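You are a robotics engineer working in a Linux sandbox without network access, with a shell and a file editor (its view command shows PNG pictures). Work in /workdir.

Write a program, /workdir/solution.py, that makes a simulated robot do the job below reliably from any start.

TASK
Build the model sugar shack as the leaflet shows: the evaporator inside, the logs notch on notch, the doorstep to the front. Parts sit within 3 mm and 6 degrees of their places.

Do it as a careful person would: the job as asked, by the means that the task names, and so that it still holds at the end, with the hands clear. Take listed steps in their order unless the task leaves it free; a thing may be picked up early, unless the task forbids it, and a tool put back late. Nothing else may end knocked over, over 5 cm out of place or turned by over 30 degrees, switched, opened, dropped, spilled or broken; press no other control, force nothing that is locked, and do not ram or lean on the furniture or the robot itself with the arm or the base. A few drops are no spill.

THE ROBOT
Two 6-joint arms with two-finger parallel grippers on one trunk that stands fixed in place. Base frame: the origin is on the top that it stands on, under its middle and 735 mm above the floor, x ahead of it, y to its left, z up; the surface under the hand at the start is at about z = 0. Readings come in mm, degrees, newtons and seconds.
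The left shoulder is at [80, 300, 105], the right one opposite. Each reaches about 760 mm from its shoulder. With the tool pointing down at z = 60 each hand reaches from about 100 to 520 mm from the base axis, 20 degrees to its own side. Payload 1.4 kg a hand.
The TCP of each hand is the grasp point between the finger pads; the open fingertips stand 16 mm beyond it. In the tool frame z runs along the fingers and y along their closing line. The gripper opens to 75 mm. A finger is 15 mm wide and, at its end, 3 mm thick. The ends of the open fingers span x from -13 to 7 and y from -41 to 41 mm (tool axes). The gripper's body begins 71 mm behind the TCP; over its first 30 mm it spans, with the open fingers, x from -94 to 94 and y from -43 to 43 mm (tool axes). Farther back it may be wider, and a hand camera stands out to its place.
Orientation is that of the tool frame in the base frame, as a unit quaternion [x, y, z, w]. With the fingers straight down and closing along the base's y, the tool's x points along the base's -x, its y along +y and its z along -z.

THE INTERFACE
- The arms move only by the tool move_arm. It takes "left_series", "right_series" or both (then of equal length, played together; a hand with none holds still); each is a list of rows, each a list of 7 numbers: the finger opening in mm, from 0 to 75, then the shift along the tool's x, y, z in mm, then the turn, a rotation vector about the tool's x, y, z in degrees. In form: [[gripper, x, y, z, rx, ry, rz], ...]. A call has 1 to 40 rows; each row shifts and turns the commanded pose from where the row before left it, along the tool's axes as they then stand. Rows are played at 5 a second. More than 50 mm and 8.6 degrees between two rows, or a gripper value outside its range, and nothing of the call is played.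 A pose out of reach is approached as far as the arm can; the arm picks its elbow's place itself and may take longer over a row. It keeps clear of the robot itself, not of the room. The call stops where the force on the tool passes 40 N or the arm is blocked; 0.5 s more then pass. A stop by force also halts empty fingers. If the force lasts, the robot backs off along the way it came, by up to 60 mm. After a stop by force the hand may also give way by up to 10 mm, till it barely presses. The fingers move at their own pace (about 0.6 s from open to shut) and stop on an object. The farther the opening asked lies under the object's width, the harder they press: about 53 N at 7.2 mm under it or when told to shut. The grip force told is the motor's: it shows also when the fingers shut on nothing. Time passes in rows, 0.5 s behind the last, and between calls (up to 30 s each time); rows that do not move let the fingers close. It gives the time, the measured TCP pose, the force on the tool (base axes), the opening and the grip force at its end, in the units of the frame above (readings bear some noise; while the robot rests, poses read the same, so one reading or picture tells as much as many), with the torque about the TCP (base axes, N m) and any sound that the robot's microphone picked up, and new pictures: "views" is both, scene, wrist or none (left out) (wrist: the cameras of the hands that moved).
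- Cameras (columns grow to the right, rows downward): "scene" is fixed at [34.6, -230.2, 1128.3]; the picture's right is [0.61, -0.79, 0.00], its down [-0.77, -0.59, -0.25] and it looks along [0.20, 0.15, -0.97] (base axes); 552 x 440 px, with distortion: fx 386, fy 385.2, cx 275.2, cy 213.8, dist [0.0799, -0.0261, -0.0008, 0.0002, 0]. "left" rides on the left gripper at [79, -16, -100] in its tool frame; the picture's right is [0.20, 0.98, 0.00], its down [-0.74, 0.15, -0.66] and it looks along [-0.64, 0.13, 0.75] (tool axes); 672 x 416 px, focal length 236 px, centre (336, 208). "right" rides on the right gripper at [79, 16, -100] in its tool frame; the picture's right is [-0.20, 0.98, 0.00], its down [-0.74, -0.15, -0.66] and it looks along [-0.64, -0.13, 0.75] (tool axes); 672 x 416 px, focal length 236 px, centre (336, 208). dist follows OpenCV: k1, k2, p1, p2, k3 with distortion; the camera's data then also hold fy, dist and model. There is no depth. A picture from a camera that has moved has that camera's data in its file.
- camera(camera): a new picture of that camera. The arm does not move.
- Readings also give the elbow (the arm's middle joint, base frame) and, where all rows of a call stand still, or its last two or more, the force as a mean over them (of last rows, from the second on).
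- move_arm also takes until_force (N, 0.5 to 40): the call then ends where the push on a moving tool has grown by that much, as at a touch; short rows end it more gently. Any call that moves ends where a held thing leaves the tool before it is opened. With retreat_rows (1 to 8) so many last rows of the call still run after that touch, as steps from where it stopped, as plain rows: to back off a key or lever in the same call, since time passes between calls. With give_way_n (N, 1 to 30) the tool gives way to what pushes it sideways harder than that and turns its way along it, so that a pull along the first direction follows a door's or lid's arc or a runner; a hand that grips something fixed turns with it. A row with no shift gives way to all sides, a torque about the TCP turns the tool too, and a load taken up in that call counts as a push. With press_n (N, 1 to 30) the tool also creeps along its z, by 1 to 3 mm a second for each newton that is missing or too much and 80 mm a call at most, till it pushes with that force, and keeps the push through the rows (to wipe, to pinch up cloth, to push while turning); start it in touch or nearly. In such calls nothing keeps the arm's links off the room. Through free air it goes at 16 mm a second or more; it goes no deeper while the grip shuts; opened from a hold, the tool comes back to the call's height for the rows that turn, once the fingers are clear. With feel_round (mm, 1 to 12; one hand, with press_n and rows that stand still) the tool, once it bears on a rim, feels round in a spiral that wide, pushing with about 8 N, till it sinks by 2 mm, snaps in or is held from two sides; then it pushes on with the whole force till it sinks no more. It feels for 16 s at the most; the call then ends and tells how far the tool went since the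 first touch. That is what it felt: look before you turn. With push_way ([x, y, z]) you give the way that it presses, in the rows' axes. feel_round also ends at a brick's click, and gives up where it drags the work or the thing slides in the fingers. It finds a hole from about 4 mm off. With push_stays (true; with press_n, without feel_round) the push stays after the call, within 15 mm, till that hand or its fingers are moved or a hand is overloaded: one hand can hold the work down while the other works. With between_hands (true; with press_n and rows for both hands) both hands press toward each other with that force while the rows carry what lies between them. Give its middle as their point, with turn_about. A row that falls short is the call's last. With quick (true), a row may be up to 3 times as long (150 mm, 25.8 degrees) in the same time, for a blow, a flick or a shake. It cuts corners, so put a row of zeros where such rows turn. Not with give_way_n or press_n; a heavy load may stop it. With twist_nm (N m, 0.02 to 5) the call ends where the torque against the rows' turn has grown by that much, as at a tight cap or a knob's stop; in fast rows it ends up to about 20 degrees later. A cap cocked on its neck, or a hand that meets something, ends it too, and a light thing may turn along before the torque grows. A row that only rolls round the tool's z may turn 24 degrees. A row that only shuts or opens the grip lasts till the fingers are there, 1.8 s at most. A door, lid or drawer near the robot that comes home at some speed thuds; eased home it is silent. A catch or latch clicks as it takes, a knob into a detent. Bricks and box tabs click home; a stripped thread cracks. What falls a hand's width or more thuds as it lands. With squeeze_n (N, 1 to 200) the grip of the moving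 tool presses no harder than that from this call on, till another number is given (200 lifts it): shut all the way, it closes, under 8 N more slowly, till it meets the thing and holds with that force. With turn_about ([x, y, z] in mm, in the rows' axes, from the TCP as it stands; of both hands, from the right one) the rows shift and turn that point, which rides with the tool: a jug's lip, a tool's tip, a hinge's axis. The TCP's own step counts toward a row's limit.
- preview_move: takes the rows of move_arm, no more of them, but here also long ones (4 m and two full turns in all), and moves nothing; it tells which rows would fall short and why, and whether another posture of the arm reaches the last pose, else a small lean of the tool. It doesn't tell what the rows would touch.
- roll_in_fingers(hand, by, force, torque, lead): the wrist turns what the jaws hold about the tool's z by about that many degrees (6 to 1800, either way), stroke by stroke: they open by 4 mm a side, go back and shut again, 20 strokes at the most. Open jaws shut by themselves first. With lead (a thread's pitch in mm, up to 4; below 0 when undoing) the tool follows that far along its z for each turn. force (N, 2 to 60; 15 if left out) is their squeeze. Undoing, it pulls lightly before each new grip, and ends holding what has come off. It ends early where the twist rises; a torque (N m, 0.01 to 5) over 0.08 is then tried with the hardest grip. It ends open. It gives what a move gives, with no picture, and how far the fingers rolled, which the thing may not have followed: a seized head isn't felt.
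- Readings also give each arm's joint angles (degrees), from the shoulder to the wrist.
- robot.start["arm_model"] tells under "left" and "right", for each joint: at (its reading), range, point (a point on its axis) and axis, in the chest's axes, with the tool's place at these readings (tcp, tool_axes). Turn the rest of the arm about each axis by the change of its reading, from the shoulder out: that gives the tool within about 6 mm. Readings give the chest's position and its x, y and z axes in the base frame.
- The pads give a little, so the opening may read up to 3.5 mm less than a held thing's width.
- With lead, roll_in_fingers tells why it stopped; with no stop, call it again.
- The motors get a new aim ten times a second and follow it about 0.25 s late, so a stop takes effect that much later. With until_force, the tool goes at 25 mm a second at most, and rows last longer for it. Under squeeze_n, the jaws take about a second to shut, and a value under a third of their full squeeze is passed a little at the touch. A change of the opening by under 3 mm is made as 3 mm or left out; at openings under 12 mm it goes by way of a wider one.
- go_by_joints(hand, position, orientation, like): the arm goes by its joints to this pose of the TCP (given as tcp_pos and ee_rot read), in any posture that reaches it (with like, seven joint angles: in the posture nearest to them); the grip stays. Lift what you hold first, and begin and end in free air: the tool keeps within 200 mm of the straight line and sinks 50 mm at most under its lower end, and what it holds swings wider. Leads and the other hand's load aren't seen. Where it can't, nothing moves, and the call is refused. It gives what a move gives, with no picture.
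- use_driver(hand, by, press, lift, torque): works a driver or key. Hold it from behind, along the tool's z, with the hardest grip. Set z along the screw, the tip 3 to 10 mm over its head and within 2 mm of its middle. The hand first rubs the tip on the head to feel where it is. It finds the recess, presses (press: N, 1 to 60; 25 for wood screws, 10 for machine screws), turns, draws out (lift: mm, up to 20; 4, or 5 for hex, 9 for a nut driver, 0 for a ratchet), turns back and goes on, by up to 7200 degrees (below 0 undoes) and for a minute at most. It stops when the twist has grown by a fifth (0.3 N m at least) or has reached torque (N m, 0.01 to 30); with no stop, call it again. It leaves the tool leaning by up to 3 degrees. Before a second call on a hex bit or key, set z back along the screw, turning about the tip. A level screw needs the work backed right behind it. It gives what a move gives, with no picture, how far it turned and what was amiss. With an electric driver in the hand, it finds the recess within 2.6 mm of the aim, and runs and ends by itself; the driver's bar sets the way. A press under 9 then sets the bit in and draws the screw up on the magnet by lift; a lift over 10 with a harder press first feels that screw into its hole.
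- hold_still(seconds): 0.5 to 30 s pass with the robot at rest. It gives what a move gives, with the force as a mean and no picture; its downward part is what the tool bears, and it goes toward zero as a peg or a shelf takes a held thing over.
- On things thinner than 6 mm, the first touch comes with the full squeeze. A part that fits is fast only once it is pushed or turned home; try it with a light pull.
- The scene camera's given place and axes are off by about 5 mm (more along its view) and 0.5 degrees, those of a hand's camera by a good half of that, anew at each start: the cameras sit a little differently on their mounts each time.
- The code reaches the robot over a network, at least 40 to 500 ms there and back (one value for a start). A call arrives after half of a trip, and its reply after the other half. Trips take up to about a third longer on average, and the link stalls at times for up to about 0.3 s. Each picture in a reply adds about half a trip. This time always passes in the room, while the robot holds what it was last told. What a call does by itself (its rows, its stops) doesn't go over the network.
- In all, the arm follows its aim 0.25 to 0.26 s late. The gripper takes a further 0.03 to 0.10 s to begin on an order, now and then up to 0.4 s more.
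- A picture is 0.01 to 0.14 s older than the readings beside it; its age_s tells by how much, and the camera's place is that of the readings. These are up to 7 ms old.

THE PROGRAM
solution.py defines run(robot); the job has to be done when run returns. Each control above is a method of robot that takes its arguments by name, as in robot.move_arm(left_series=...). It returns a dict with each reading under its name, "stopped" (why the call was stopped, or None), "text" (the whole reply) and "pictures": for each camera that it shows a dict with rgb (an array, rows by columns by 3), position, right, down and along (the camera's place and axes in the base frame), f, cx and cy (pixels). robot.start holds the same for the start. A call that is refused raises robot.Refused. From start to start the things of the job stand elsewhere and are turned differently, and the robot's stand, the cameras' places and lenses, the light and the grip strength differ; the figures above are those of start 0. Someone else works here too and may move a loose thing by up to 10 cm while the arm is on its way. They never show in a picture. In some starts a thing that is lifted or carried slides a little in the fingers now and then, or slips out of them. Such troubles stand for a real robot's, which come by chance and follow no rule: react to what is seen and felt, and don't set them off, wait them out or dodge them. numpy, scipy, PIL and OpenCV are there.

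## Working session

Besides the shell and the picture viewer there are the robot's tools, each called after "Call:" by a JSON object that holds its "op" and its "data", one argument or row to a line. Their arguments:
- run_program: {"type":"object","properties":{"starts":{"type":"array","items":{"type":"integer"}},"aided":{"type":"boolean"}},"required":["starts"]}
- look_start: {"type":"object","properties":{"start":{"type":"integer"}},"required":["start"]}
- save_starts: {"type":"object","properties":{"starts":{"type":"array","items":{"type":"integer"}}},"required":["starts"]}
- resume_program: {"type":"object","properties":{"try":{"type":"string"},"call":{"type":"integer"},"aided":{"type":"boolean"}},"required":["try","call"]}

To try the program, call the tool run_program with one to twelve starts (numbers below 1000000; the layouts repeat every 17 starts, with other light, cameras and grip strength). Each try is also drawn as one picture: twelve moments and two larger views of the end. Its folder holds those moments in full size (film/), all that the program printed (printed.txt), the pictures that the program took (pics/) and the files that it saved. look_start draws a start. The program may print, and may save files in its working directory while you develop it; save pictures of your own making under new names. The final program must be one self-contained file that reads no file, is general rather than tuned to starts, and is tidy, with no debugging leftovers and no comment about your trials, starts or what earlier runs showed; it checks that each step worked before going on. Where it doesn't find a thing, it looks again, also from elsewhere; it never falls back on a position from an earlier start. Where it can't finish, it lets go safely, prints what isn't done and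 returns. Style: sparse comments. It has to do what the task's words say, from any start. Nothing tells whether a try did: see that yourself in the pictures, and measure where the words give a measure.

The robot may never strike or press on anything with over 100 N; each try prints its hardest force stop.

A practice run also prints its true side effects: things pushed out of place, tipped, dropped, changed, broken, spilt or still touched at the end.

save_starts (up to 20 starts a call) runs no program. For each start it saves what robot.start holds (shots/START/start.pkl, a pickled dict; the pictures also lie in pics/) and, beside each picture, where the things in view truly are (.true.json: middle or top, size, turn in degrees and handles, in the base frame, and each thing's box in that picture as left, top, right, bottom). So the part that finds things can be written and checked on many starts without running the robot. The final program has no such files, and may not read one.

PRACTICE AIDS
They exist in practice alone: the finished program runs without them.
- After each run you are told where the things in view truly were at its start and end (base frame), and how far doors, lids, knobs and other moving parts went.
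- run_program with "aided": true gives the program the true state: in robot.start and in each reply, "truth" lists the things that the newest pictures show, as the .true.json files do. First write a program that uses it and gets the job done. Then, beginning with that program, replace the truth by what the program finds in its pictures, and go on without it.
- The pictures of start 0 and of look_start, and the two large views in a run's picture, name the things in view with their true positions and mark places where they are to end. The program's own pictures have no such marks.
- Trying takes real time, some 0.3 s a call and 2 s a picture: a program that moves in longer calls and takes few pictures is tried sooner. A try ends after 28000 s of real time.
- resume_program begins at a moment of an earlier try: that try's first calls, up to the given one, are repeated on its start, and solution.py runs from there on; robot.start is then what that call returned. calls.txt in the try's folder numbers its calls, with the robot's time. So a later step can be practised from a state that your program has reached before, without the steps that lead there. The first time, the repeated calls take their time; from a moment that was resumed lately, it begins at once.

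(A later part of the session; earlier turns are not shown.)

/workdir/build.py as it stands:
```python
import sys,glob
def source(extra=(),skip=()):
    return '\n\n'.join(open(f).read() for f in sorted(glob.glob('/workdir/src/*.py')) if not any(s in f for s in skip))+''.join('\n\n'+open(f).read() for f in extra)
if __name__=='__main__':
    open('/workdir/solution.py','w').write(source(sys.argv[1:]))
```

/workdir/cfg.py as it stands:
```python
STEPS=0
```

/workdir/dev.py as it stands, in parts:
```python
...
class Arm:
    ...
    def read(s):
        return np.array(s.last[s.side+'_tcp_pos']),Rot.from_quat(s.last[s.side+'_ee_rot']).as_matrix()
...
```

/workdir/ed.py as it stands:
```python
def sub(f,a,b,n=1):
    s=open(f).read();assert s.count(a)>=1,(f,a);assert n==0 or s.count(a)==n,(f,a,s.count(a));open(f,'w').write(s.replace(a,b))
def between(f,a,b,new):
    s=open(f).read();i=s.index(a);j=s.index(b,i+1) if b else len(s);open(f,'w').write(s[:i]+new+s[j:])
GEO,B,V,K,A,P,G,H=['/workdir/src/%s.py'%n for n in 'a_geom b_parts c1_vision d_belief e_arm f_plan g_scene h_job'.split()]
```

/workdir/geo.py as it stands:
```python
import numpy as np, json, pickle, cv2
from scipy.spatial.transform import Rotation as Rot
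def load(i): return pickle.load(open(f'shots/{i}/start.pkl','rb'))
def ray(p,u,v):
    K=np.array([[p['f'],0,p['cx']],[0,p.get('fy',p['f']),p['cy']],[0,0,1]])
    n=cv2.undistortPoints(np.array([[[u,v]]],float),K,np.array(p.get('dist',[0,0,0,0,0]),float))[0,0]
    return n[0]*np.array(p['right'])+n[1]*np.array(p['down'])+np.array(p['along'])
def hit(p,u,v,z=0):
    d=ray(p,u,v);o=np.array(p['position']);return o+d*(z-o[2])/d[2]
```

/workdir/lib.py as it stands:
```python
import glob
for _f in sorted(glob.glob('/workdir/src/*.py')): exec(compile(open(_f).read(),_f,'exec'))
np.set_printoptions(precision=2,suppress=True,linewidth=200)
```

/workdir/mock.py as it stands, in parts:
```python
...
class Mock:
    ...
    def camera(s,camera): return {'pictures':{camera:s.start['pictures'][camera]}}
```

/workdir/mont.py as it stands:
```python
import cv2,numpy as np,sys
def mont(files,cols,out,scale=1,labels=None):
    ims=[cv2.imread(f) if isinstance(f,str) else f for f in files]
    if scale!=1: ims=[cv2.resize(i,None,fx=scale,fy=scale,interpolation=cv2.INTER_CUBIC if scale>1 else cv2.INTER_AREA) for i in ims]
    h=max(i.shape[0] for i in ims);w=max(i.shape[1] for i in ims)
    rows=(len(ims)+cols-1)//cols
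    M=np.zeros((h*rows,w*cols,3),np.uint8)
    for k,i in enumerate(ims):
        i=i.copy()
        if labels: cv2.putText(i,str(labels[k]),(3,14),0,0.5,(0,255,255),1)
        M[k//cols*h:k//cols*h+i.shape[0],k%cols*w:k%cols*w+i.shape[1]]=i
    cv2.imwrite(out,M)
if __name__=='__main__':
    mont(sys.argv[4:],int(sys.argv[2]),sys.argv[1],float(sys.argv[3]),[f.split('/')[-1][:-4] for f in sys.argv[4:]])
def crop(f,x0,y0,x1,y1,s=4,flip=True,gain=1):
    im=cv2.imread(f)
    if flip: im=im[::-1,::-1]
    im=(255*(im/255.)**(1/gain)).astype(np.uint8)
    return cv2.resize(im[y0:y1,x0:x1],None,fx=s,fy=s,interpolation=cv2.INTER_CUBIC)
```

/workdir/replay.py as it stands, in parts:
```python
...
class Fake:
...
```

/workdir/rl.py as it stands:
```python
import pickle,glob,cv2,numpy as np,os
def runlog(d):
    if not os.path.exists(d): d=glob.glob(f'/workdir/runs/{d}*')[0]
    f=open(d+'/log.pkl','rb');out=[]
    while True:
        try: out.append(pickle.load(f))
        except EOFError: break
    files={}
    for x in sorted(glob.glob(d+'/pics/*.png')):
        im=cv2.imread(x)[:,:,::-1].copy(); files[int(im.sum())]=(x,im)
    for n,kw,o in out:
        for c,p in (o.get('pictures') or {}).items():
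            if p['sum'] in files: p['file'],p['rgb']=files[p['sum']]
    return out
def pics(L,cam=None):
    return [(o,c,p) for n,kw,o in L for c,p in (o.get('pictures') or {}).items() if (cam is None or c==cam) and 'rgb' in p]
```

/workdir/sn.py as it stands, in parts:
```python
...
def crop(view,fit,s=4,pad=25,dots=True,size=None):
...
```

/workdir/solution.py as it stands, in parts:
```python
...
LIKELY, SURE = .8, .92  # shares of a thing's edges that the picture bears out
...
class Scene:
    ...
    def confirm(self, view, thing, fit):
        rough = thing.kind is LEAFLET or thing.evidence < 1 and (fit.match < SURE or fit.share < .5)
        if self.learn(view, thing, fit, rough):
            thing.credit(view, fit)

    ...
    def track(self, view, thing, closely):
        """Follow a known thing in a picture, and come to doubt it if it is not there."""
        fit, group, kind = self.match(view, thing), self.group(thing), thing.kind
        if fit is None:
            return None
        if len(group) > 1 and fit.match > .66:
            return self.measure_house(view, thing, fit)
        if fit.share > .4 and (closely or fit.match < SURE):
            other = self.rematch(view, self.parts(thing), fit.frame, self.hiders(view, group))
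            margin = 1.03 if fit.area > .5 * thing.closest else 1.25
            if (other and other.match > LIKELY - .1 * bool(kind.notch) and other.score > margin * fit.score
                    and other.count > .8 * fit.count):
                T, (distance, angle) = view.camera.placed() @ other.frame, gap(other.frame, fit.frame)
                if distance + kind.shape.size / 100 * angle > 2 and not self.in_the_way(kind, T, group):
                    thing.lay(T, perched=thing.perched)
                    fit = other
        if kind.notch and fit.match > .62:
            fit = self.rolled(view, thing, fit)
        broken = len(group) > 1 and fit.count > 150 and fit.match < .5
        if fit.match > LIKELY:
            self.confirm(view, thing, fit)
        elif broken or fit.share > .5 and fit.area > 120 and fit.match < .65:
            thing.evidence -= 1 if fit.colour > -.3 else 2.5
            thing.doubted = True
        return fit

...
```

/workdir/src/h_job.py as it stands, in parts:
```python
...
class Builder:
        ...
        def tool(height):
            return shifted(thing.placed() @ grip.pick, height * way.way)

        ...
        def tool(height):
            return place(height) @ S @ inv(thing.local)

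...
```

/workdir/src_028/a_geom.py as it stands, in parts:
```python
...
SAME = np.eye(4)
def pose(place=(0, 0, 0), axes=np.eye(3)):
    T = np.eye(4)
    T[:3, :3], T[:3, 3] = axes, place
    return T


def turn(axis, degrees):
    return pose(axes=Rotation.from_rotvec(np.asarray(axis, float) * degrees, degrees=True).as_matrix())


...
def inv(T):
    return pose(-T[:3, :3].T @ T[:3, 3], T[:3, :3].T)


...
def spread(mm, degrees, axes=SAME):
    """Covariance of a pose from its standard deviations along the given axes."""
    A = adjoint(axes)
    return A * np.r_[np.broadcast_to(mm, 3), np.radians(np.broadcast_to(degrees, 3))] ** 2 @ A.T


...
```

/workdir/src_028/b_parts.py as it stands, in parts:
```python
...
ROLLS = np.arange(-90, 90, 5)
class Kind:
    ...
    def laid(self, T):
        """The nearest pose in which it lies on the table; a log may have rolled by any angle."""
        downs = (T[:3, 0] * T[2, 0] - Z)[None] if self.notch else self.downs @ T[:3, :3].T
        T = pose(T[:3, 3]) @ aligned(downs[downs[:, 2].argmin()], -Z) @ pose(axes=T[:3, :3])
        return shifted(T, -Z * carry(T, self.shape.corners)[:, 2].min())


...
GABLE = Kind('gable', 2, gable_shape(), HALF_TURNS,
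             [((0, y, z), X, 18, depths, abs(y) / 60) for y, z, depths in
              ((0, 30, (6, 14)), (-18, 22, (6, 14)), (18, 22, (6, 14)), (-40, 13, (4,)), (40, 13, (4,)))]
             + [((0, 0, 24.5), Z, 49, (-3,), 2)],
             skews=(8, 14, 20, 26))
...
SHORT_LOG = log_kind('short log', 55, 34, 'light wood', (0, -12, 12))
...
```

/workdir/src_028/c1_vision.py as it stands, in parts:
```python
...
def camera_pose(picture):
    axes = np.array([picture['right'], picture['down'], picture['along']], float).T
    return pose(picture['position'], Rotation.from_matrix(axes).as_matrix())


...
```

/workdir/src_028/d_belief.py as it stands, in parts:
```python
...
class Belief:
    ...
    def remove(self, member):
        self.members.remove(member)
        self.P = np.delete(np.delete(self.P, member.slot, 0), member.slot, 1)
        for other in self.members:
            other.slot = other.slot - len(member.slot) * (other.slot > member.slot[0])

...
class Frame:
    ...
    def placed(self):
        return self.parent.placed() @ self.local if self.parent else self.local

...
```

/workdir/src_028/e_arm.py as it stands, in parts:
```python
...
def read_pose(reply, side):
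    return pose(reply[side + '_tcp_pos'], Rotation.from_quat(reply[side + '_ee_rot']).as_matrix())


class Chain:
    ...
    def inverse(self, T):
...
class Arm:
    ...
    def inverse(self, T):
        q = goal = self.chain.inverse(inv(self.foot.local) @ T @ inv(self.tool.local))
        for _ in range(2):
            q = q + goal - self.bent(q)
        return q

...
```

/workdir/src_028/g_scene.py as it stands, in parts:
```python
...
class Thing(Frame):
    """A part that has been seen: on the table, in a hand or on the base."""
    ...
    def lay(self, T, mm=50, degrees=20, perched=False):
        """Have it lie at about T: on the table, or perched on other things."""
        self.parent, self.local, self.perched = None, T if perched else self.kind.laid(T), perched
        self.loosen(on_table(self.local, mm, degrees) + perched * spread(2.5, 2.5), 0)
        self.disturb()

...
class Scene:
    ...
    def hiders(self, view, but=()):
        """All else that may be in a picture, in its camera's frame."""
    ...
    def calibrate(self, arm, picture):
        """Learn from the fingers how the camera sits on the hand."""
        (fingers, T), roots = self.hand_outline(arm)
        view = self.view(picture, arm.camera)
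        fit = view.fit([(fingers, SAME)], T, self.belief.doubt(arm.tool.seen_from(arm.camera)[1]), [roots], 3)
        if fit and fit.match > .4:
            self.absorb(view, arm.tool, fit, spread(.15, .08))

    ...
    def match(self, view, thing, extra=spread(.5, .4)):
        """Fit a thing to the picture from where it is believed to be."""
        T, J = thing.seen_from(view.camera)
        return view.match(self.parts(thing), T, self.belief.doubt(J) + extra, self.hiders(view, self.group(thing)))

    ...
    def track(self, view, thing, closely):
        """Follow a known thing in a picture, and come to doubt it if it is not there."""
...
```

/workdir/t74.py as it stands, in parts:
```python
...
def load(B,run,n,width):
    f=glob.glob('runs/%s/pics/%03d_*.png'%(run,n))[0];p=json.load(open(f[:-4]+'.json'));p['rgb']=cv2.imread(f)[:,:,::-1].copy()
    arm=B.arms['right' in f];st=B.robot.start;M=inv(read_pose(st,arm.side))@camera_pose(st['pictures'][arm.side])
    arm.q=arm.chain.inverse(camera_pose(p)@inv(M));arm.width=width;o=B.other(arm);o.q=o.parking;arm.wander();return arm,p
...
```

```bash
cd /workdir && cat src/c1_vision.py
```

```text
COLOUR_LOW, COLOUR_STEP, COLOUR_BINS = np.array([-1.3, -1.7, -2.6]), np.array([.03, .05, .15]), np.array([100, 70, 28])
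LIKELY, SURE = .8, .92  # shares of a thing's edges that the picture bears out
GREYS = np.isin(MATERIALS, ['grey', 'dark', 'white', 'steel'])
ALIKE = np.eye(len(GREYS), dtype=bool) | np.outer(GREYS, GREYS)


def colour_table():
    """Log densities of every colour bin for each material; the last stands for mirrors and what is unknown."""
    colours = COLOUR_LOW + (np.indices(COLOUR_BINS).reshape(3, -1).T + .5) * COLOUR_STEP
    density = np.zeros((len(colours), len(COLOURS)))
    for i, material in enumerate(COLOURS):
        for share, *blob in COLOURS[material]:
            ab, al, bl = blob[6:]
            covariance = np.array([[1, ab, al], [ab, 1, bl], [al, bl, 1]]) * np.outer(blob[3:6], blob[3:6]) * 1.5
            d = colours - blob[:3]
            square = (d @ np.linalg.inv(covariance) * d).sum(1)
            density[:, i] += share * (1 + square / 9) ** -6 / np.sqrt(np.linalg.det(covariance))
    return np.float32(np.log(np.c_[density, .8 * density[:, 0] + .2 * density.mean(1)] + .3))


COLOUR_TABLE = colour_table()
WOOD = np.float32(COLOUR_TABLE[:, 0] > np.maximum(COLOUR_TABLE[:, 1:-1].max(1), 1))


def colour_features(rgb):
    red, green, blue = np.moveaxis(np.log(rgb + 6), -1, 0)
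    return np.stack([red - green, green - blue, green], -1)


# ---------------------------------------------------------------- pictures

def camera_pose(picture):
    axes = np.array([picture['right'], picture['down'], picture['along']], float).T
    return pose(picture['position'], Rotation.from_matrix(axes).as_matrix())


class View:
    """A picture with its optics. Poses handed to it are in the camera's frame."""

    def __init__(self, picture, camera, table_colour=(.3, .55, 4.7)):
        self.camera, self.rgb = camera, np.asarray(picture['rgb'], np.float32)
        self.height, self.width = self.rgb.shape[:2]
        self.focal = np.array([picture['f'], picture.get('fy', picture['f'])], float)
        self.centre = np.array([picture['cx'], picture['cy']], float) - .5
        if picture.get('dist') is not None:
            K = np.array([[self.focal[0], 0, self.centre[0]], [0, self.focal[1], self.centre[1]], [0, 0, 1]])
            self.rgb = cv2.undistort(self.rgb, K, np.array(picture['dist'], float))
        features = colour_features(cv2.GaussianBlur(self.rgb, (0, 0), .7))
        self.table_colour = self.wood_colour(features, table_colour)
        bins = np.clip((features - self.table_colour - COLOUR_LOW) / COLOUR_STEP, 0, COLOUR_BINS - 1).astype(np.int32)
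        self.colour = np.ravel_multi_index(np.moveaxis(bins, -1, 0), COLOUR_BINS)
        self.wood = WOOD[self.colour]

    def wood_colour(self, features, before):
        """The table's colour, against which all others are taken."""
        pixels = self.grid(6)
        seen = features[pixels[:, 1], pixels[:, 0]][over_table(self.on_level(pixels, 0))]
        wood = seen[(seen[:, 0] > .03) & (seen[:, 0] < .6) & (seen[:, 1] > .22) & (seen[:, 1] > .9 * seen[:, 0])]
        return np.median(wood, 0) if len(wood) > 250 else np.array(before)

    def grid(self, step):
        return np.mgrid[step // 2:self.height:step, step // 2:self.width:step].reshape(2, -1)[::-1].T

    def project(self, points):
        return points[..., :2] * (1 / np.maximum(points[..., 2:], 1)) * self.focal + self.centre

    def rays(self, pixels):
        return np.c_[(pixels - self.centre) / self.focal, np.ones(len(pixels))]

    def on_level(self, pixels, height):
        camera = self.camera.placed()
        rays = self.rays(pixels) @ camera[:3, :3].T
        return camera[:3, 3] + rays * (height - camera[2, 3]) / np.minimum(rays[:, 2:], -1e-6)

    def inside(self, pixels, margin=0):
        u, v = pixels[..., 0], pixels[..., 1]
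        return (u >= margin) & (v >= margin) & (u <= self.width - 1 - margin) & (v <= self.height - 1 - margin)

    def at(self, image, pixels):
        u, v = (np.clip(pixels[..., i] + .5, 0, n - 1).astype(int) for i, n in enumerate((self.width, self.height)))
        return image[v, u]

    def odds(self, pixels, material, other=-1):
        """Log odds that the pixels show the material rather than the other."""
        colour = self.at(self.colour, pixels)
        return np.clip(COLOUR_TABLE[colour, material] - COLOUR_TABLE[colour, other], -2, 2)

    def covered(self, bodies):
        """The picture's part that the bodies cover."""
        mask = np.zeros((self.height, self.width), np.uint8)
        for shape, T in bodies:
            for points, _ in shape.solids:
                points = carry(T, points)
                front, back = points[points[:, 2] > 8], points[points[:, 2] <= 8]
                if len(front):
                    cut = front[:, None] + (back - front[:, None]) * (front[:, None, 2:] - 8) / (
                        front[:, None, 2:] - back[:, 2:])
                    outline = np.int32(np.rint(self.project(np.vstack([front, cut.reshape(-1, 3)]))))
                    cv2.fillConvexPoly(mask, cv2.convexHull(outline), 1)
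        return mask

    def bounds(self, shape, T):
        corners = carry(T, shape.corners)
        if corners[:, 2].min() < 5:
            return np.array([[0, 0], [self.width, self.height]]) - 1e4 * (corners[:, 2].max() < 5)
        outline = self.project(corners)
        return np.array([outline.min(0), outline.max(0)])

    def near(self, bodies, others, margin=30):
        """Those of the others that may overlap the bodies in the picture."""
        own = np.vstack([self.bounds(*body) for body in bodies])
        low, high = own.min(0) - margin, own.max(0) + margin
        return [other for other in others for a, b in [self.bounds(*other)] if ((a < high) & (b > low)).all()]

    def cast(self, bodies, pixels):
        """Depth, body, material and normal seen at the pixels."""
        rays = self.rays(pixels)
        depth, body = np.full(len(rays), np.inf), np.full(len(rays), -1)
        material, normal = np.full(len(rays), -1), np.zeros((len(rays), 3))
        for i, (shape, T) in enumerate(bodies):
            low, high = self.bounds(shape, T)
            near = np.flatnonzero(((pixels >= low) & (pixels <= high)).all(1))
            if len(near):
                t, face = shape.cast(-T[:3, 3] @ T[:3, :3], rays[near] @ T[:3, :3])
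                closer = t < depth[near]
                near, face = near[closer], face[closer]
                depth[near], body[near] = t[closer], i
                material[near], normal[near] = shape.face_material[face], shape.planes[face, :3] @ T[:3, :3].T
        return depth, body, material, normal

    def appearance(self, kinds, hiders):
        """Pixels that parts (kind, pose) should show, their share of the whole, and the mean odds of the colours."""
        points = np.vstack([carry(T, kind.surface[0]) for kind, T in kinds])
        normals = np.vstack([kind.surface[1] @ T[:3, :3].T for kind, T in kinds])
        materials = np.concatenate([kind.surface[2] for kind, _ in kinds])
        area = np.maximum(-(points * normals).sum(1), 0) * self.focal.prod() / np.maximum(points[:, 2], 40) ** 3
        pixels = self.project(points)
        shown = np.flatnonzero((area > 0) & (points[:, 2] > 10) & self.inside(pixels))
        if not len(shown):
            return 0, 0, 0
        depth, body = self.cast([(kind.shape, T) for kind, T in kinds] + hiders, pixels[shown])[:2]
        bare = depth > points[shown, 2] - 1
        area[shown[~bare & (body < len(kinds))]] = 0
        shown = shown[bare]
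        seen = area[shown].sum() + 1e-9
        return seen, seen / (area.sum() + 1e-9), area[shown] @ self.odds(pixels[shown], materials[shown]) / seen

    def edge_points(self, bodies, hiders, spacing):
        """Points on the bodies' visible edges, with their outward normals and the materials on both sides."""
        found = []
        for i, (shape, T) in enumerate(bodies):
            ends = carry(T, shape.corners)[shape.edges]
            facing = (shape.sides @ T[:3, :3].T * ends[:, :1]).sum(2) < 0
            use = (facing[:, 0] != facing[:, 1]) | (facing[:, 0] & shape.sharp)
            use = np.flatnonzero(use & (ends[:, :, 2].min(1) > 10))
            run = np.diff(self.project(ends[use]), axis=1)[:, 0]
            length = np.linalg.norm(run, axis=1) + 1e-9
            count = np.where(length > 1.5, np.clip(np.round(length / spacing), 1, 150), 0).astype(int)
            k = np.repeat(np.arange(len(use)), count)
            share = (np.arange(len(k)) - (np.cumsum(count) - count)[k] + .5) / count[k]
            a, b = ends[use[k], 0], ends[use[k], 1]
            share = share * a[:, 2] / (share * a[:, 2] + (1 - share) * b[:, 2])
            found.append(np.c_[a + (b - a) * share[:, None], (run / length[:, None])[k, ::-1] * (1, -1),
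                               np.minimum(length / np.maximum(count, 1) / spacing, 1)[k], shape.drawn[use[k]],
                               np.full(len(k), i)])
        found = np.vstack(found)
        found = found[self.inside(self.project(found[:, :3]), 3)]
        points, normals, drawn = found[:, :3], found[:, 3:5], found[:, 6] > 0
        pixels = self.project(points)
        seen = self.cast(bodies + hiders, np.vstack([pixels - .4 * normals, pixels + .4 * normals]))
        depth, body, material, normal = (np.stack(np.split(a, 2)) for a in seen)
        miss = np.abs(depth - points[:, 2])
        grazing = np.clip(abs((normal * points).sum(2)) / points[:, 2] * 5, .12, 1)
        own = (body == found[:, 7]) & (miss * grazing < 1 + .02 * points[:, 2])
        flip = own[1] & (~own[0] | (miss[1] < miss[0]))
        normals = np.where(flip[:, None], -normals, normals)
        inner, outer = np.where(flip, material[::-1], material)
        beyond = np.where(flip, depth[0], depth[1]) - points[:, 2]
        differs = (inner != outer) | ((normal[0] * normal[1]).sum(1) < .72) | (beyond > 2 + .02 * points[:, 2])
        keep = own.any(0) & (differs | drawn) & (beyond > -1 - .02 * points[:, 2])
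        return dict(points=points[keep], pixels=pixels[keep], normals=normals[keep], weight=found[keep, 5],
                    inner=inner[keep], outer=outer[keep])

    def edge_scores(self, edges, reach):
        """How much each place along the edge points' normals looks like that edge, in half-pixel steps."""
        steps = np.arange(-reach - 4, reach + 4.1, .5)
        grid = edges['pixels'][:, None] + edges['normals'][:, None] * steps[:, None]
        along = edges['normals'][:, None, ::-1] * (1.2, -1.2)
        colour = sum(cv2.remap(self.rgb, np.float32(grid + k * along), None, cv2.INTER_LINEAR,
                               borderMode=cv2.BORDER_REPLICATE) for k in (-1, 0, 1)) / 3
        contrast = np.linalg.norm(colour[:, 10:-6] - colour[:, 6:-10], axis=2)
        strength = contrast / (contrast + 6 + .12 * colour[:, 8:-8].mean(2))
        total = np.cumsum(self.odds(grid, edges['inner'][:, None], edges['outer'][:, None]), axis=1)
        drop = ((total[:, 7:-9] - total[:, 1:-15]) - (total[:, 14:-2] - total[:, 8:-8])) / 6 / 3.5
        least = np.where((edges['outer'] < 0) & ~over_table(self.on_level(edges['pixels'], 0)), .35, .02)[:, None]
        agreement = np.where(ALIKE[edges['inner'], edges['outer']][:, None], .45, np.clip(.15 + drop, least, 1))
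        return strength * agreement * self.inside(grid[:, 8:-8], 1), contrast

    def fit(self, bodies, start, prior, hiders, spacing=4):
        """Move bodies, given relative to a frame, as one onto their edges in the picture.

        The prior is the covariance of the frame's error along its own axes."""
        frame, stiffness = start, np.linalg.inv(prior)
        for stage, width in enumerate((0, 0, 2.2, 1.3, .8)):
            edges = self.edge_points([(shape, frame @ T) for shape, T in bodies], hiders, spacing)
            if len(edges['points']) < 8:
                return None
            p, n, weight = edges['points'], edges['normals'] * self.focal, edges['weight']
            pull = np.c_[n, -(n * p[:, :2]).sum(1) / p[:, 2]] / p[:, 2:] @ frame[:3, :3]
            J = np.c_[pull, np.cross(carry(inv(frame), p), pull)]
            moved = pose_twist(inv(start) @ frame)
            if not width:
                wander = np.percentile(np.sqrt(((J @ prior) * J).sum(1)), 80)
                reach = int(np.clip(2.5 * wander, 4, 8 if stage else 45))
                scores = self.edge_scores(edges, reach)[0] * weight[:, None]
                frame = frame @ twist_pose(best_shift(scores, J, moved, stiffness, reach))
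                continue
            reach = int(2.5 * width + 1.5)
            scores, contrast = self.edge_scores(edges, reach)
            steps = np.arange(-reach, reach + .1, .5)
            peak = (contrast[:, 1:-1] >= contrast[:, :-2]) & (contrast[:, 1:-1] >= contrast[:, 2:])
            k = 1 + (scores[:, 1:-1] * peak * np.exp(-.5 * (steps[1:-1] / (1.5 * width)) ** 2)).argmax(1)
            rows = np.arange(len(k))
            a, b, c = (contrast[rows, k + i] for i in (-1, 0, 1))
            offset = steps[k] + np.clip(.25 * (c - a) / np.maximum(2 * b - a - c, 1e-6), -.25, .25)
            quality = scores[rows, k] * peak[rows, k - 1]
            shift = np.zeros(6)
            for _ in range(4):
                close = np.clip(1 - ((offset - J @ shift) / (2.5 * width)) ** 2, 0, 1) ** 2
                trusted = J.T * weight * quality * close
                shift = np.linalg.solve(trusted @ J + stiffness, trusted @ offset - stiffness @ moved)
            frame = frame @ twist_pose(shift)
        matched = (np.abs(offset - J @ shift) < 1.2) & (quality > .08)
        return Fit(frame=frame, information=trusted @ J, pull=trusted @ (offset - J @ shift), edges=edges,
                   matched=matched, count=weight.sum(), match=weight @ matched / weight.sum(),
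                   score=weight @ (quality * close) / weight.sum())

    def match(self, parts, T, prior, hiders):
        """Fit parts (kind, pose relative to T) to the picture; None if they are hardly in view."""
        hiders = self.near([(kind.shape, T @ local) for kind, local in parts], hiders, 80)
        area, share, _ = self.appearance([(kind, T @ local) for kind, local in parts], hiders)
        if area < 60 or share < .2 and area < 1500:
            return None
        spacing = np.clip(area ** .5 / 25, 2.5, 6)
        fit = self.fit([(kind.shape, local) for kind, local in parts], T, prior, hiders, spacing)
        if fit is None or fit.count < 15:
            return None
        fit.area, fit.share, fit.colour = self.appearance([(kind, fit.frame @ local) for kind, local in parts], hiders)
        fit.outline, fit.match = fit.match, fit.match * np.clip(.7 + .3 * fit.colour, 0, 1)
        fit.merit = fit.count * (fit.match - .7)
        return fit

    def roll_odds(self, kind, T, hiders):
        """Log odds of each roll of a log, from its outline at the notches. The side toward its shadow counts less."""
        level = T @ turn(X, -roll_of(self.camera.placed() @ T))
        eye, odds = inv(level)[:3, 3], np.zeros(len(ROLLS))
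        hidden = self.covered(self.near([(kind.shape, T)], hiders))
        across = np.cross(X, eye) / np.hypot(*eye[1:])
        stations = np.array([(-3, -2, -.5, .5, 2, 3), (-18, -16, -14, 14, 16, 18)])[..., None, None]
        for x, side in itertools.product((-kind.notch, kind.notch), (across, -across)):
            pixels = self.project(carry(level, (x + stations) * X + np.arange(1.25, 14, .5)[:, None] * side))
            wood = np.clip(self.odds(pixels, kind.surface[2][0], 0).mean(1) / 3 + .5, 0, 1)
            neck, body = 1 + wood.sum(1) / 2
            if self.inside(pixels, 2).all() and not self.at(hidden, pixels).any() and abs(body - 9.3) < 1.5:
                doubt = (.25 + .25 * np.linalg.norm(eye - x * X) / self.focal[0]) * (1 + 5 * max(-side[2], 0) ** 2)
                off = (body - neck - notch_outline(eye, x)) / (doubt + 5 * wood[:, -4:].mean())
                odds -= 1.5 * np.log1p(off ** 2 / 3)
        return odds

    def guesses(self, kind, rest, free, rng):
        """Poses at which the free pixels show this kind's colours with bare table in front, best first."""
        points, normals, materials = kind.surface
        rest = shifted(rest, -carry(rest, points).mean(0) * (1, 1, 0))
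        points, normals = carry(rest, points), normals @ rest[:3, :3].T
        telling = (normals[:, 2] > -.5 * np.linalg.norm(normals, axis=1)) & (materials != MATERIALS.index('any'))
        use = rng.permutation(np.flatnonzero(telling & (points[:, 2] < 110)))[:110]
        points, normals, materials = points[use], np.float32(normals[use]), materials[use]
        size, top, camera = kind.shape.size, points[:, 2].max(), self.camera.placed()
        border, outward = footprint(carry(rest, kind.shape.corners), 6 + size / 60)

        def merit(guess):
            T = np.tile(SAME, (len(guess), 1, 1))
            T[:, :3, :3], T[:, :2, 3] = spin(2, guess[:, 2]), guess[:, :2]
            T = np.float32(inv(camera) @ T)
            eye = -np.einsum('gk,gkj->gj', T[:, :3, 3], T[:, :3, :3])
            area = np.maximum(eye @ normals.T - (points * normals).sum(1), 0)
            pixels = self.project(carry(T, points))
            seen = area * self.inside(pixels) * self.at(free, pixels)
            own = (seen * self.odds(pixels, materials)).sum(1) / (.7 * area + .3 * seen + 1e-9).sum(1)
            pixels = self.project(carry(T, border))
            shown = (eye @ outward.T > -6 * camera[2, 3] / top) * self.inside(pixels) * self.at(free, pixels)
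            bare = (shown * self.at(self.wood, pixels)).sum(1) / (shown.sum(1) + 1)
            return own * bare ** 2

        pixels = self.grid(2)
        odds = np.max([self.odds(pixels, m) for m in np.unique(materials)], 0) * self.at(free, pixels)
        radius = size * self.focal[0] / camera[2, 3] / 2
        blobs = cv2.GaussianBlur(np.maximum(odds, 0).reshape((self.height // 2, -1)), (0, 0), 1 + radius / 16).ravel()
        places = self.on_level(pixels, rng.choice(points[:, 2], (len(pixels), 1)))[:, :2]
        chance = np.maximum(blobs - .25, 0) * self.at(cv2.blur(self.wood, (int(2 * radius) + 9,) * 2), pixels) ** 2
        near = np.linalg.norm(places - camera[:2, 3], axis=1) < 2 * camera[2, 3]
        chance = np.float64(chance) * in_reach(places) * near
        if np.count_nonzero(chance) < 6:
            return
        guess = np.c_[places[rng.choice(len(chance), 2500, p=chance / chance.sum())], rng.uniform(*kind.yaws, 2500)]
        guess[:, :2] += rng.normal(0, size / 30, (len(guess), 2))
        merits = merit(guess)
        for _ in range(kind.count + 3):
            keep = np.argsort(-merits)[:300]
            guess, merits = guess[keep], np.minimum(merits[keep], merit(guess[keep]))
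            first = best = guess[merits.argmax()]
            if merits.max() < .1:
                return
            for width in (1, .6, .35, .2):
                tries = best + np.r_[np.zeros((1, 3)), rng.normal(0, width, (120, 3))] * (size / 12, size / 12, 14)
                scores = merit(tries)
                best = tries[scores.argmax()]
            if scores.max() > .25:
                yield pose((*best[:2], 0)) @ turn(Z, best[2]) @ rest
            for place in (first, best):
                merits[np.linalg.norm(guess[:, :2] - place[:2], axis=1) < size / 8] = 0


def footprint(corners, margin):
    """Points on the table round a lying shape, and their outward directions."""
    foot = corners[corners[:, 2] < 14, :2]
    foot = foot[ConvexHull(foot).vertices]
    sides = np.roll(foot, -1, 0) - foot
    length = np.linalg.norm(sides, axis=1)
    along = np.linspace(0, length.sum(), 28, endpoint=False)
    k = np.searchsorted(np.cumsum(length), along)
    points = np.r_[foot[k] + sides[k] * (1 - (np.cumsum(length)[k] - along) / length[k])[:, None], foot]
    outward = (sides / length[:, None])[:, ::-1] * (1, -1)
    outward = np.r_[outward[k], np.roll(outward, 1, 0)]
    return np.c_[points + margin * outward, np.zeros(len(points))], np.c_[outward, np.zeros(len(points))]


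def over_table(places):
    return (places[..., 0] > -40) & (places[..., 0] < 680) & (abs(places[..., 1]) < 680)


def in_reach(places):
    return (places[..., 0] > -90) & (np.hypot(places[..., 0] - 60, abs(places[..., 1]) - 300) < 740)


def best_shift(scores, J, moved, stiffness, reach):
    """Search the pose shift under which most edge points land on edges, narrowing a cloud of guesses."""
    rng, mean = np.random.default_rng(0), np.zeros(6)
    cloud = np.linalg.inv(stiffness + (J.T @ J) / len(J) / reach ** 2 * 2)
    pick = np.arange(0, len(J), 1 + len(J) // 160)
    scores, J = np.float32(scores[pick]), J[pick]
    for _ in range(7 if reach > 8 else 3):
        blur = max(1, round(1.2 * np.sqrt(((J @ cloud) * J).sum(1).mean())))
        smooth = cv2.blur(cv2.dilate(scores, np.ones((1, blur))), (blur | 1, 1))
        smooth[:, [0, -1]] = smooth.mean(1, keepdims=True)
        guesses = mean + rng.standard_normal((600, 6)) @ np.linalg.cholesky(cloud).T
        k = np.clip(np.rint(2 * (guesses @ J.T + reach)), 0, scores.shape[1] - 1).astype(int)
        total = guesses + moved
        merit = smooth[np.arange(len(J)), k].mean(1) - .003 * ((total @ stiffness) * total).sum(1)
        best = guesses[np.argsort(-merit)[:30]]
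        mean, cloud = best.mean(0), np.cov(best.T) + .12 * cloud
    return mean
```

```bash
cd /workdir && cat > t87.py <<'E'
from sn import *
import json,glob,pickle
from replay import Fake,geo
ims=[]
for r,n,kind,w in [('120',414,SHORT_LOG,38),('120',832,GABLE,38),('120',840,GABLE,38),('121',805,GABLE,38),('122',877,GABLE,36)]:
    f=glob.glob('runs/030_start%s/pics/%03d_*.png'%(r,n))[0];side=f.split('_')[-1][:-4]
    st=pickle.load(open('shots/%s/start.pkl'%r,'rb'))
    for c in st['pictures']: st['pictures'][c]['rgb']=cv2.imread('runs/030_start%s/pics/000_%s.png'%(r,c))[:,:,::-1].copy()
    B=Builder(Fake(st));S=B.scene;arm=B.arms[side=='right'];S.calibrate(arm,st['pictures'][side])
    M=inv(read_pose(st,side))@camera_pose(st['pictures'][side])
    p=json.load(open(f[:-4]+'.json'));p['rgb']=cv2.imread(f)[:,:,::-1].copy()
    arm.q=arm.chain.inverse(camera_pose(p)@inv(M));arm.width=w
    view=S.view(p,arm.camera);H=S.hiders(view);cam=view.camera.placed();tool=arm.tool.placed();rng=np.random.default_rng(0);fits=[]
    yaw0=np.degrees(np.arctan2(tool[1,1],tool[0,1]))+(90 if kind.notch else 0)
    for i in range(40):
        T=kind.laid(pose(tool[:3,3])@turn(Z,yaw0)@pose((0,rng.uniform(-45,45),0) if not kind.notch else (rng.uniform(-30,30),0,0)))
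        fit=view.match([(kind,SAME)],inv(cam)@T,spread(6,4),H)
        if fit: fit=view.match([(kind,SAME)],fit.frame,spread(3,2),H)
        if fit: fits.append(fit)
    fits.sort(key=lambda f:-f.score)
    print(r,n,view.table_colour,[(round(f.outline,2),round(f.colour,2),round(f.match,2),int(f.count),(cam@f.frame)[:3,3].round().tolist()) for f in fits[:4]])
    ims.append(crop(view,fits[0],size=420))
mont(ims,3,'/tmp/p.png',1)
E
python3 t87.py
```

```text
120 414 [0.23 0.52 4.8 ] [(np.float64(0.82), np.float64(1.93), np.float64(0.82), 239, [294.0, 524.0, 5.0]), (np.float64(0.81), np.float64(1.93), np.float64(0.81), 239, [294.0, 524.0, 5.0]), (np.float64(0.82), np.float64(1.93), np.float64(0.82), 239, [294.0, 524.0, 5.0]), (np.float64(0.79), np.float64(1.93), np.float64(0.79), 238, [294.0, 524.0, 5.0])]
120 832 [0.22 0.51 4.96] [(np.float64(0.93), np.float64(2.0), np.float64(0.93), 138, [223.0, 17.0, -2.0]), (np.float64(0.94), np.float64(2.0), np.float64(0.94), 145, [223.0, 17.0, -2.0]), (np.float64(0.93), np.float64(2.0), np.float64(0.93), 137, [223.0, 17.0, -2.0]), (np.float64(0.93), np.float64(2.0), np.float64(0.93), 137, [223.0, 17.0, -2.0])]
120 840 [0.22 0.52 4.89] [(np.float64(0.94), np.float64(2.0), np.float64(0.94), 167, [223.0, 17.0, -3.0]), (np.float64(0.95), np.float64(2.0), np.float64(0.95), 152, [222.0, 17.0, -2.0]), (np.float64(0.95), np.float64(2.0), np.float64(0.95), 152, [223.0, 17.0, -2.0]), (np.float64(0.95), np.float64(2.0), np.float64(0.95), 151, [223.0, 17.0, -2.0])]
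121 805 [0.29 0.54 4.66] [(np.float64(0.76), np.float64(1.96), np.float64(0.76), 228, [266.0, -117.0, -3.0]), (np.float64(0.76), np.float64(1.96), np.float64(0.76), 229, [266.0, -117.0, -3.0]), (np.float64(0.76), np.float64(1.96), np.float64(0.76), 229, [266.0, -117.0, -3.0]), (np.float64(0.77), np.float64(1.96), np.float64(0.77), 228, [266.0, -117.0, -3.0])]
122 877 [0.29 0.57 4.73] [(np.float64(0.78), np.float64(2.0), np.float64(0.78), 288, [401.0, 189.0, -6.0]), (np.float64(0.77), np.float64(2.0), np.float64(0.77), 287, [401.0, 189.0, -6.0]), (np.float64(0.78), np.float64(2.0), np.float64(0.78), 288, [401.0, 189.0, -6.0]), (np.float64(0.78), np.float64(2.0), np.float64(0.78), 289, [401.0, 189.0, -6.0])]
```

View /tmp/p.png

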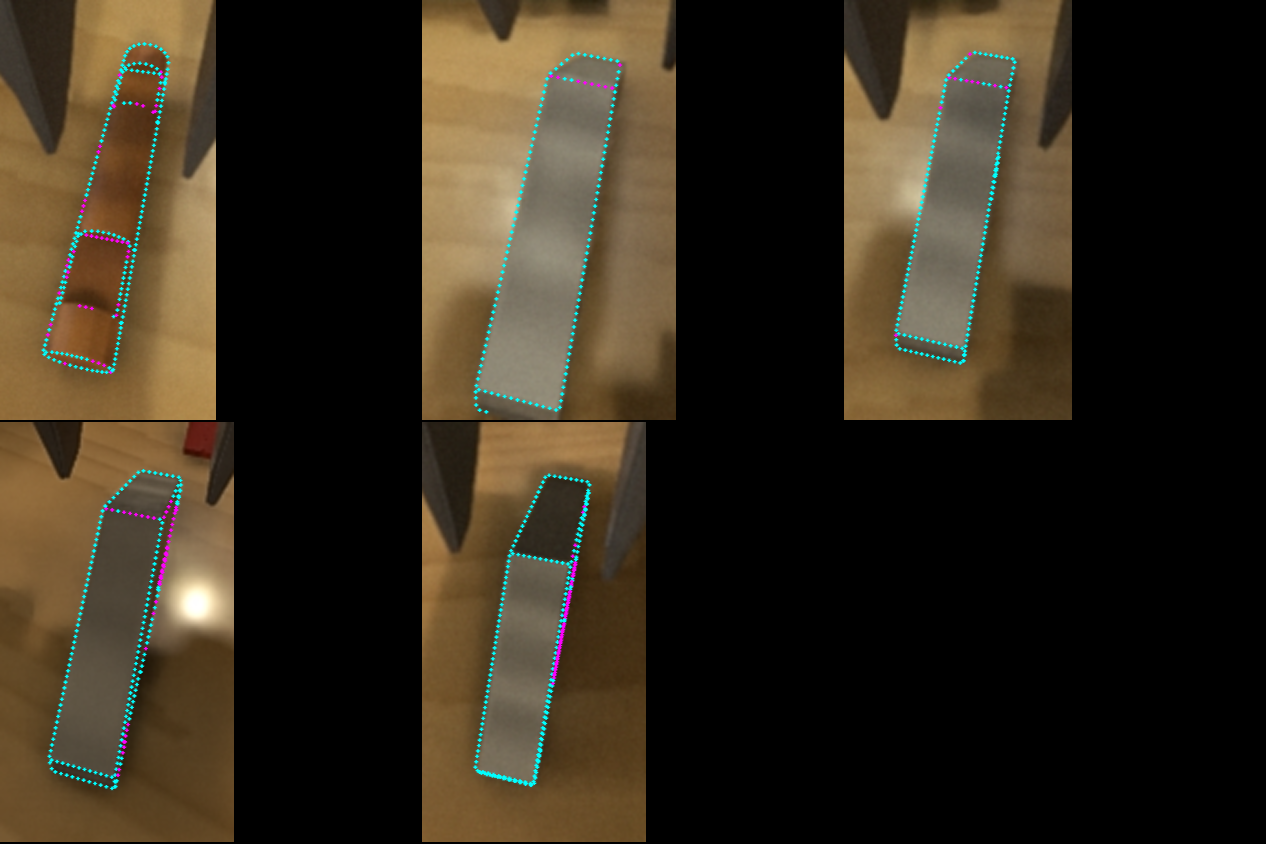

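```bash
cd /workdir && (FAR=120 timeout 575 python3 ghost.py runs/030_start120 runs/030_start115 2>&1 | tail -4); for s in 120 115; do echo == $s; grep -n "TROUBLE\|STEP" runs/030_start$s/trace.txt | grep -v "no hand" | tail -12 | cut -c1-100; done
```

```text
no hand can bring the long log to its place
no hand can bring the long log to its place
diverged at /workdir/runs/030_start115/pics/540_left.png (np.float64(292.0863282174767), np.float64(70.60150059842587))
/workdir/runs/030_start115 80 176
== 120
406:STEP 5 long log t237 call 221
408:STEP 5 long log t237 call 221
410:STEP 5 long log t237 call 221
412:STEP 5 long log t237 call 221
414:STEP 5 long log t237 call 221
416:STEP 5 long log t237 call 221
418:STEP 5 long log t237 call 221
420:STEP 5 long log t237 call 221
422:STEP 5 long log t237 call 221
424:STEP 5 long log t237 call 221
426:STEP 5 long log t237 call 221
428:STEP 5 long log t237 call 221
== 115
790:STEP 8 long log t532 call 449
792:STEP 8 long log t532 call 449
794:STEP 8 long log t532 call 449
796:STEP 8 long log t532 call 449
798:STEP 8 long log t532 call 449
800:STEP 8 long log t532 call 449
802:STEP 8 long log t532 call 449
804:STEP 8 long log t532 call 449
806:STEP 8 long log t532 call 449
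808:STEP 8 long log t532 call 449
810:STEP 8 long log t532 call 449
812:STEP 8 long log t532 call 449
```

```bash
cd /workdir && python3 - <<'E'
s=open('t87.py').read()
s=s.replace("    ims.append(crop(view,fits[0],size=420))","""    T0=kind.laid(cam@fits[0].frame);R=[]
    for i in range(14):
        t=Thing(S.belief,kind);t.lay(pose(np.r_[rng.normal(0,2.5,2),0])@T0@turn(Z,rng.normal(0,1.5)),2,3);t.evidence=5;t.closest=0;t.disturbed=False;t.roll_odds+=5*(ROLLS==0);S.things[:]=[t]
        S.confirm=lambda *a:R.append('ok')
        f=S.track(view,t,True);R.append('%.2f/%.1f'%(f.match,f.colour));S.belief.remove(t)
    print('   ',' '.join(R))""").replace("    print(r,n,view","    0 and print(r,n,view").replace("mont(ims,3,'/tmp/p.png',1)","")
open('t88.py','w').write(s)
E
python3 t88.py
```

```text
    0.75/1.9 0.75/1.9 0.78/1.9 0.75/1.9 0.75/1.9 0.73/1.9 0.74/1.9 0.76/1.9 0.76/1.9 0.76/1.9 0.75/1.9 0.75/1.9 0.75/1.9 0.77/1.9
    ok 0.93/2.0 ok 0.93/2.0 ok 0.94/2.0 ok 0.93/2.0 ok 0.93/2.0 ok 0.93/2.0 ok 0.93/2.0 ok 0.93/2.0 ok 0.93/2.0 ok 0.93/2.0 ok 0.93/2.0 ok 0.93/2.0 ok 0.93/2.0 ok 0.93/2.0
    ok 0.95/2.0 ok 0.93/2.0 ok 0.94/2.0 ok 0.95/2.0 ok 0.94/2.0 ok 0.92/2.0 ok 0.95/2.0 ok 0.93/2.0 ok 0.95/2.0 ok 0.95/2.0 ok 0.95/2.0 ok 0.94/2.0 ok 0.95/2.0 ok 0.94/2.0
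    0.75/2.0 0.68/2.0 0.72/2.0 0.66/2.0 0.65/2.0 0.67/2.0 0.66/2.0 0.74/2.0 0.66/2.0 0.68/2.0 0.67/2.0 0.73/2.0 0.66/2.0 0.67/2.0
    0.77/2.0 0.77/2.0 0.75/2.0 0.77/2.0 0.76/2.0 0.77/2.0 0.76/2.0 0.76/2.0 0.77/2.0 0.77/2.0 0.76/2.0 0.77/2.0 0.76/2.0 0.76/2.0
```

```bash
cd /workdir && python3 - <<'E'
from ed import *
import glob
G_=glob.glob('/workdir/src/g_*.py')[0]
sub(G_,"""        if fit.match > LIKELY:
            self.confirm(view, thing, fit)
        elif broken""","""        expected = closely and thing.evidence >= 2 and fit.colour > 1.5
        if fit.match > LIKELY - .08 * expected:
            self.confirm(view, thing, fit)
        elif broken""")
E
python3 build.py && python3 t88.py | cut -c1-120; awk 'length>120' solution.py | wc -l; python3 mocktest.py 7 | tail -3; rm -rf src_031; cp -r src src_031
```

```text
    ok 0.75/1.9 ok 0.75/1.9 ok 0.78/1.9 ok 0.75/1.9 ok 0.75/1.9 ok 0.73/1.9 ok 0.74/1.9 ok 0.76/1.9 ok 0.76/1.9 ok 0.76/
    ok 0.93/2.0 ok 0.93/2.0 ok 0.94/2.0 ok 0.93/2.0 ok 0.93/2.0 ok 0.93/2.0 ok 0.93/2.0 ok 0.93/2.0 ok 0.93/2.0 ok 0.93/
    ok 0.95/2.0 ok 0.93/2.0 ok 0.94/2.0 ok 0.95/2.0 ok 0.94/2.0 ok 0.92/2.0 ok 0.95/2.0 ok 0.93/2.0 ok 0.95/2.0 ok 0.95/
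    ok 0.75/2.0 0.68/2.0 ok 0.72/2.0 0.66/2.0 0.65/2.0 0.67/2.0 0.66/2.0 ok 0.74/2.0 0.66/2.0 0.68/2.0 0.67/2.0 ok 0.73/
    ok 0.77/2.0 ok 0.77/2.0 ok 0.75/2.0 ok 0.77/2.0 ok 0.76/2.0 ok 0.77/2.0 ok 0.76/2.0 ok 0.76/2.0 ok 0.77/2.0 ok 0.77/
0
The sugar shack is built.
t1034 calls 887 pics 133
7 ['END t1034 calls 887 pics 133 cpu 31'] ['roof'] max plan cpu 2.3
```

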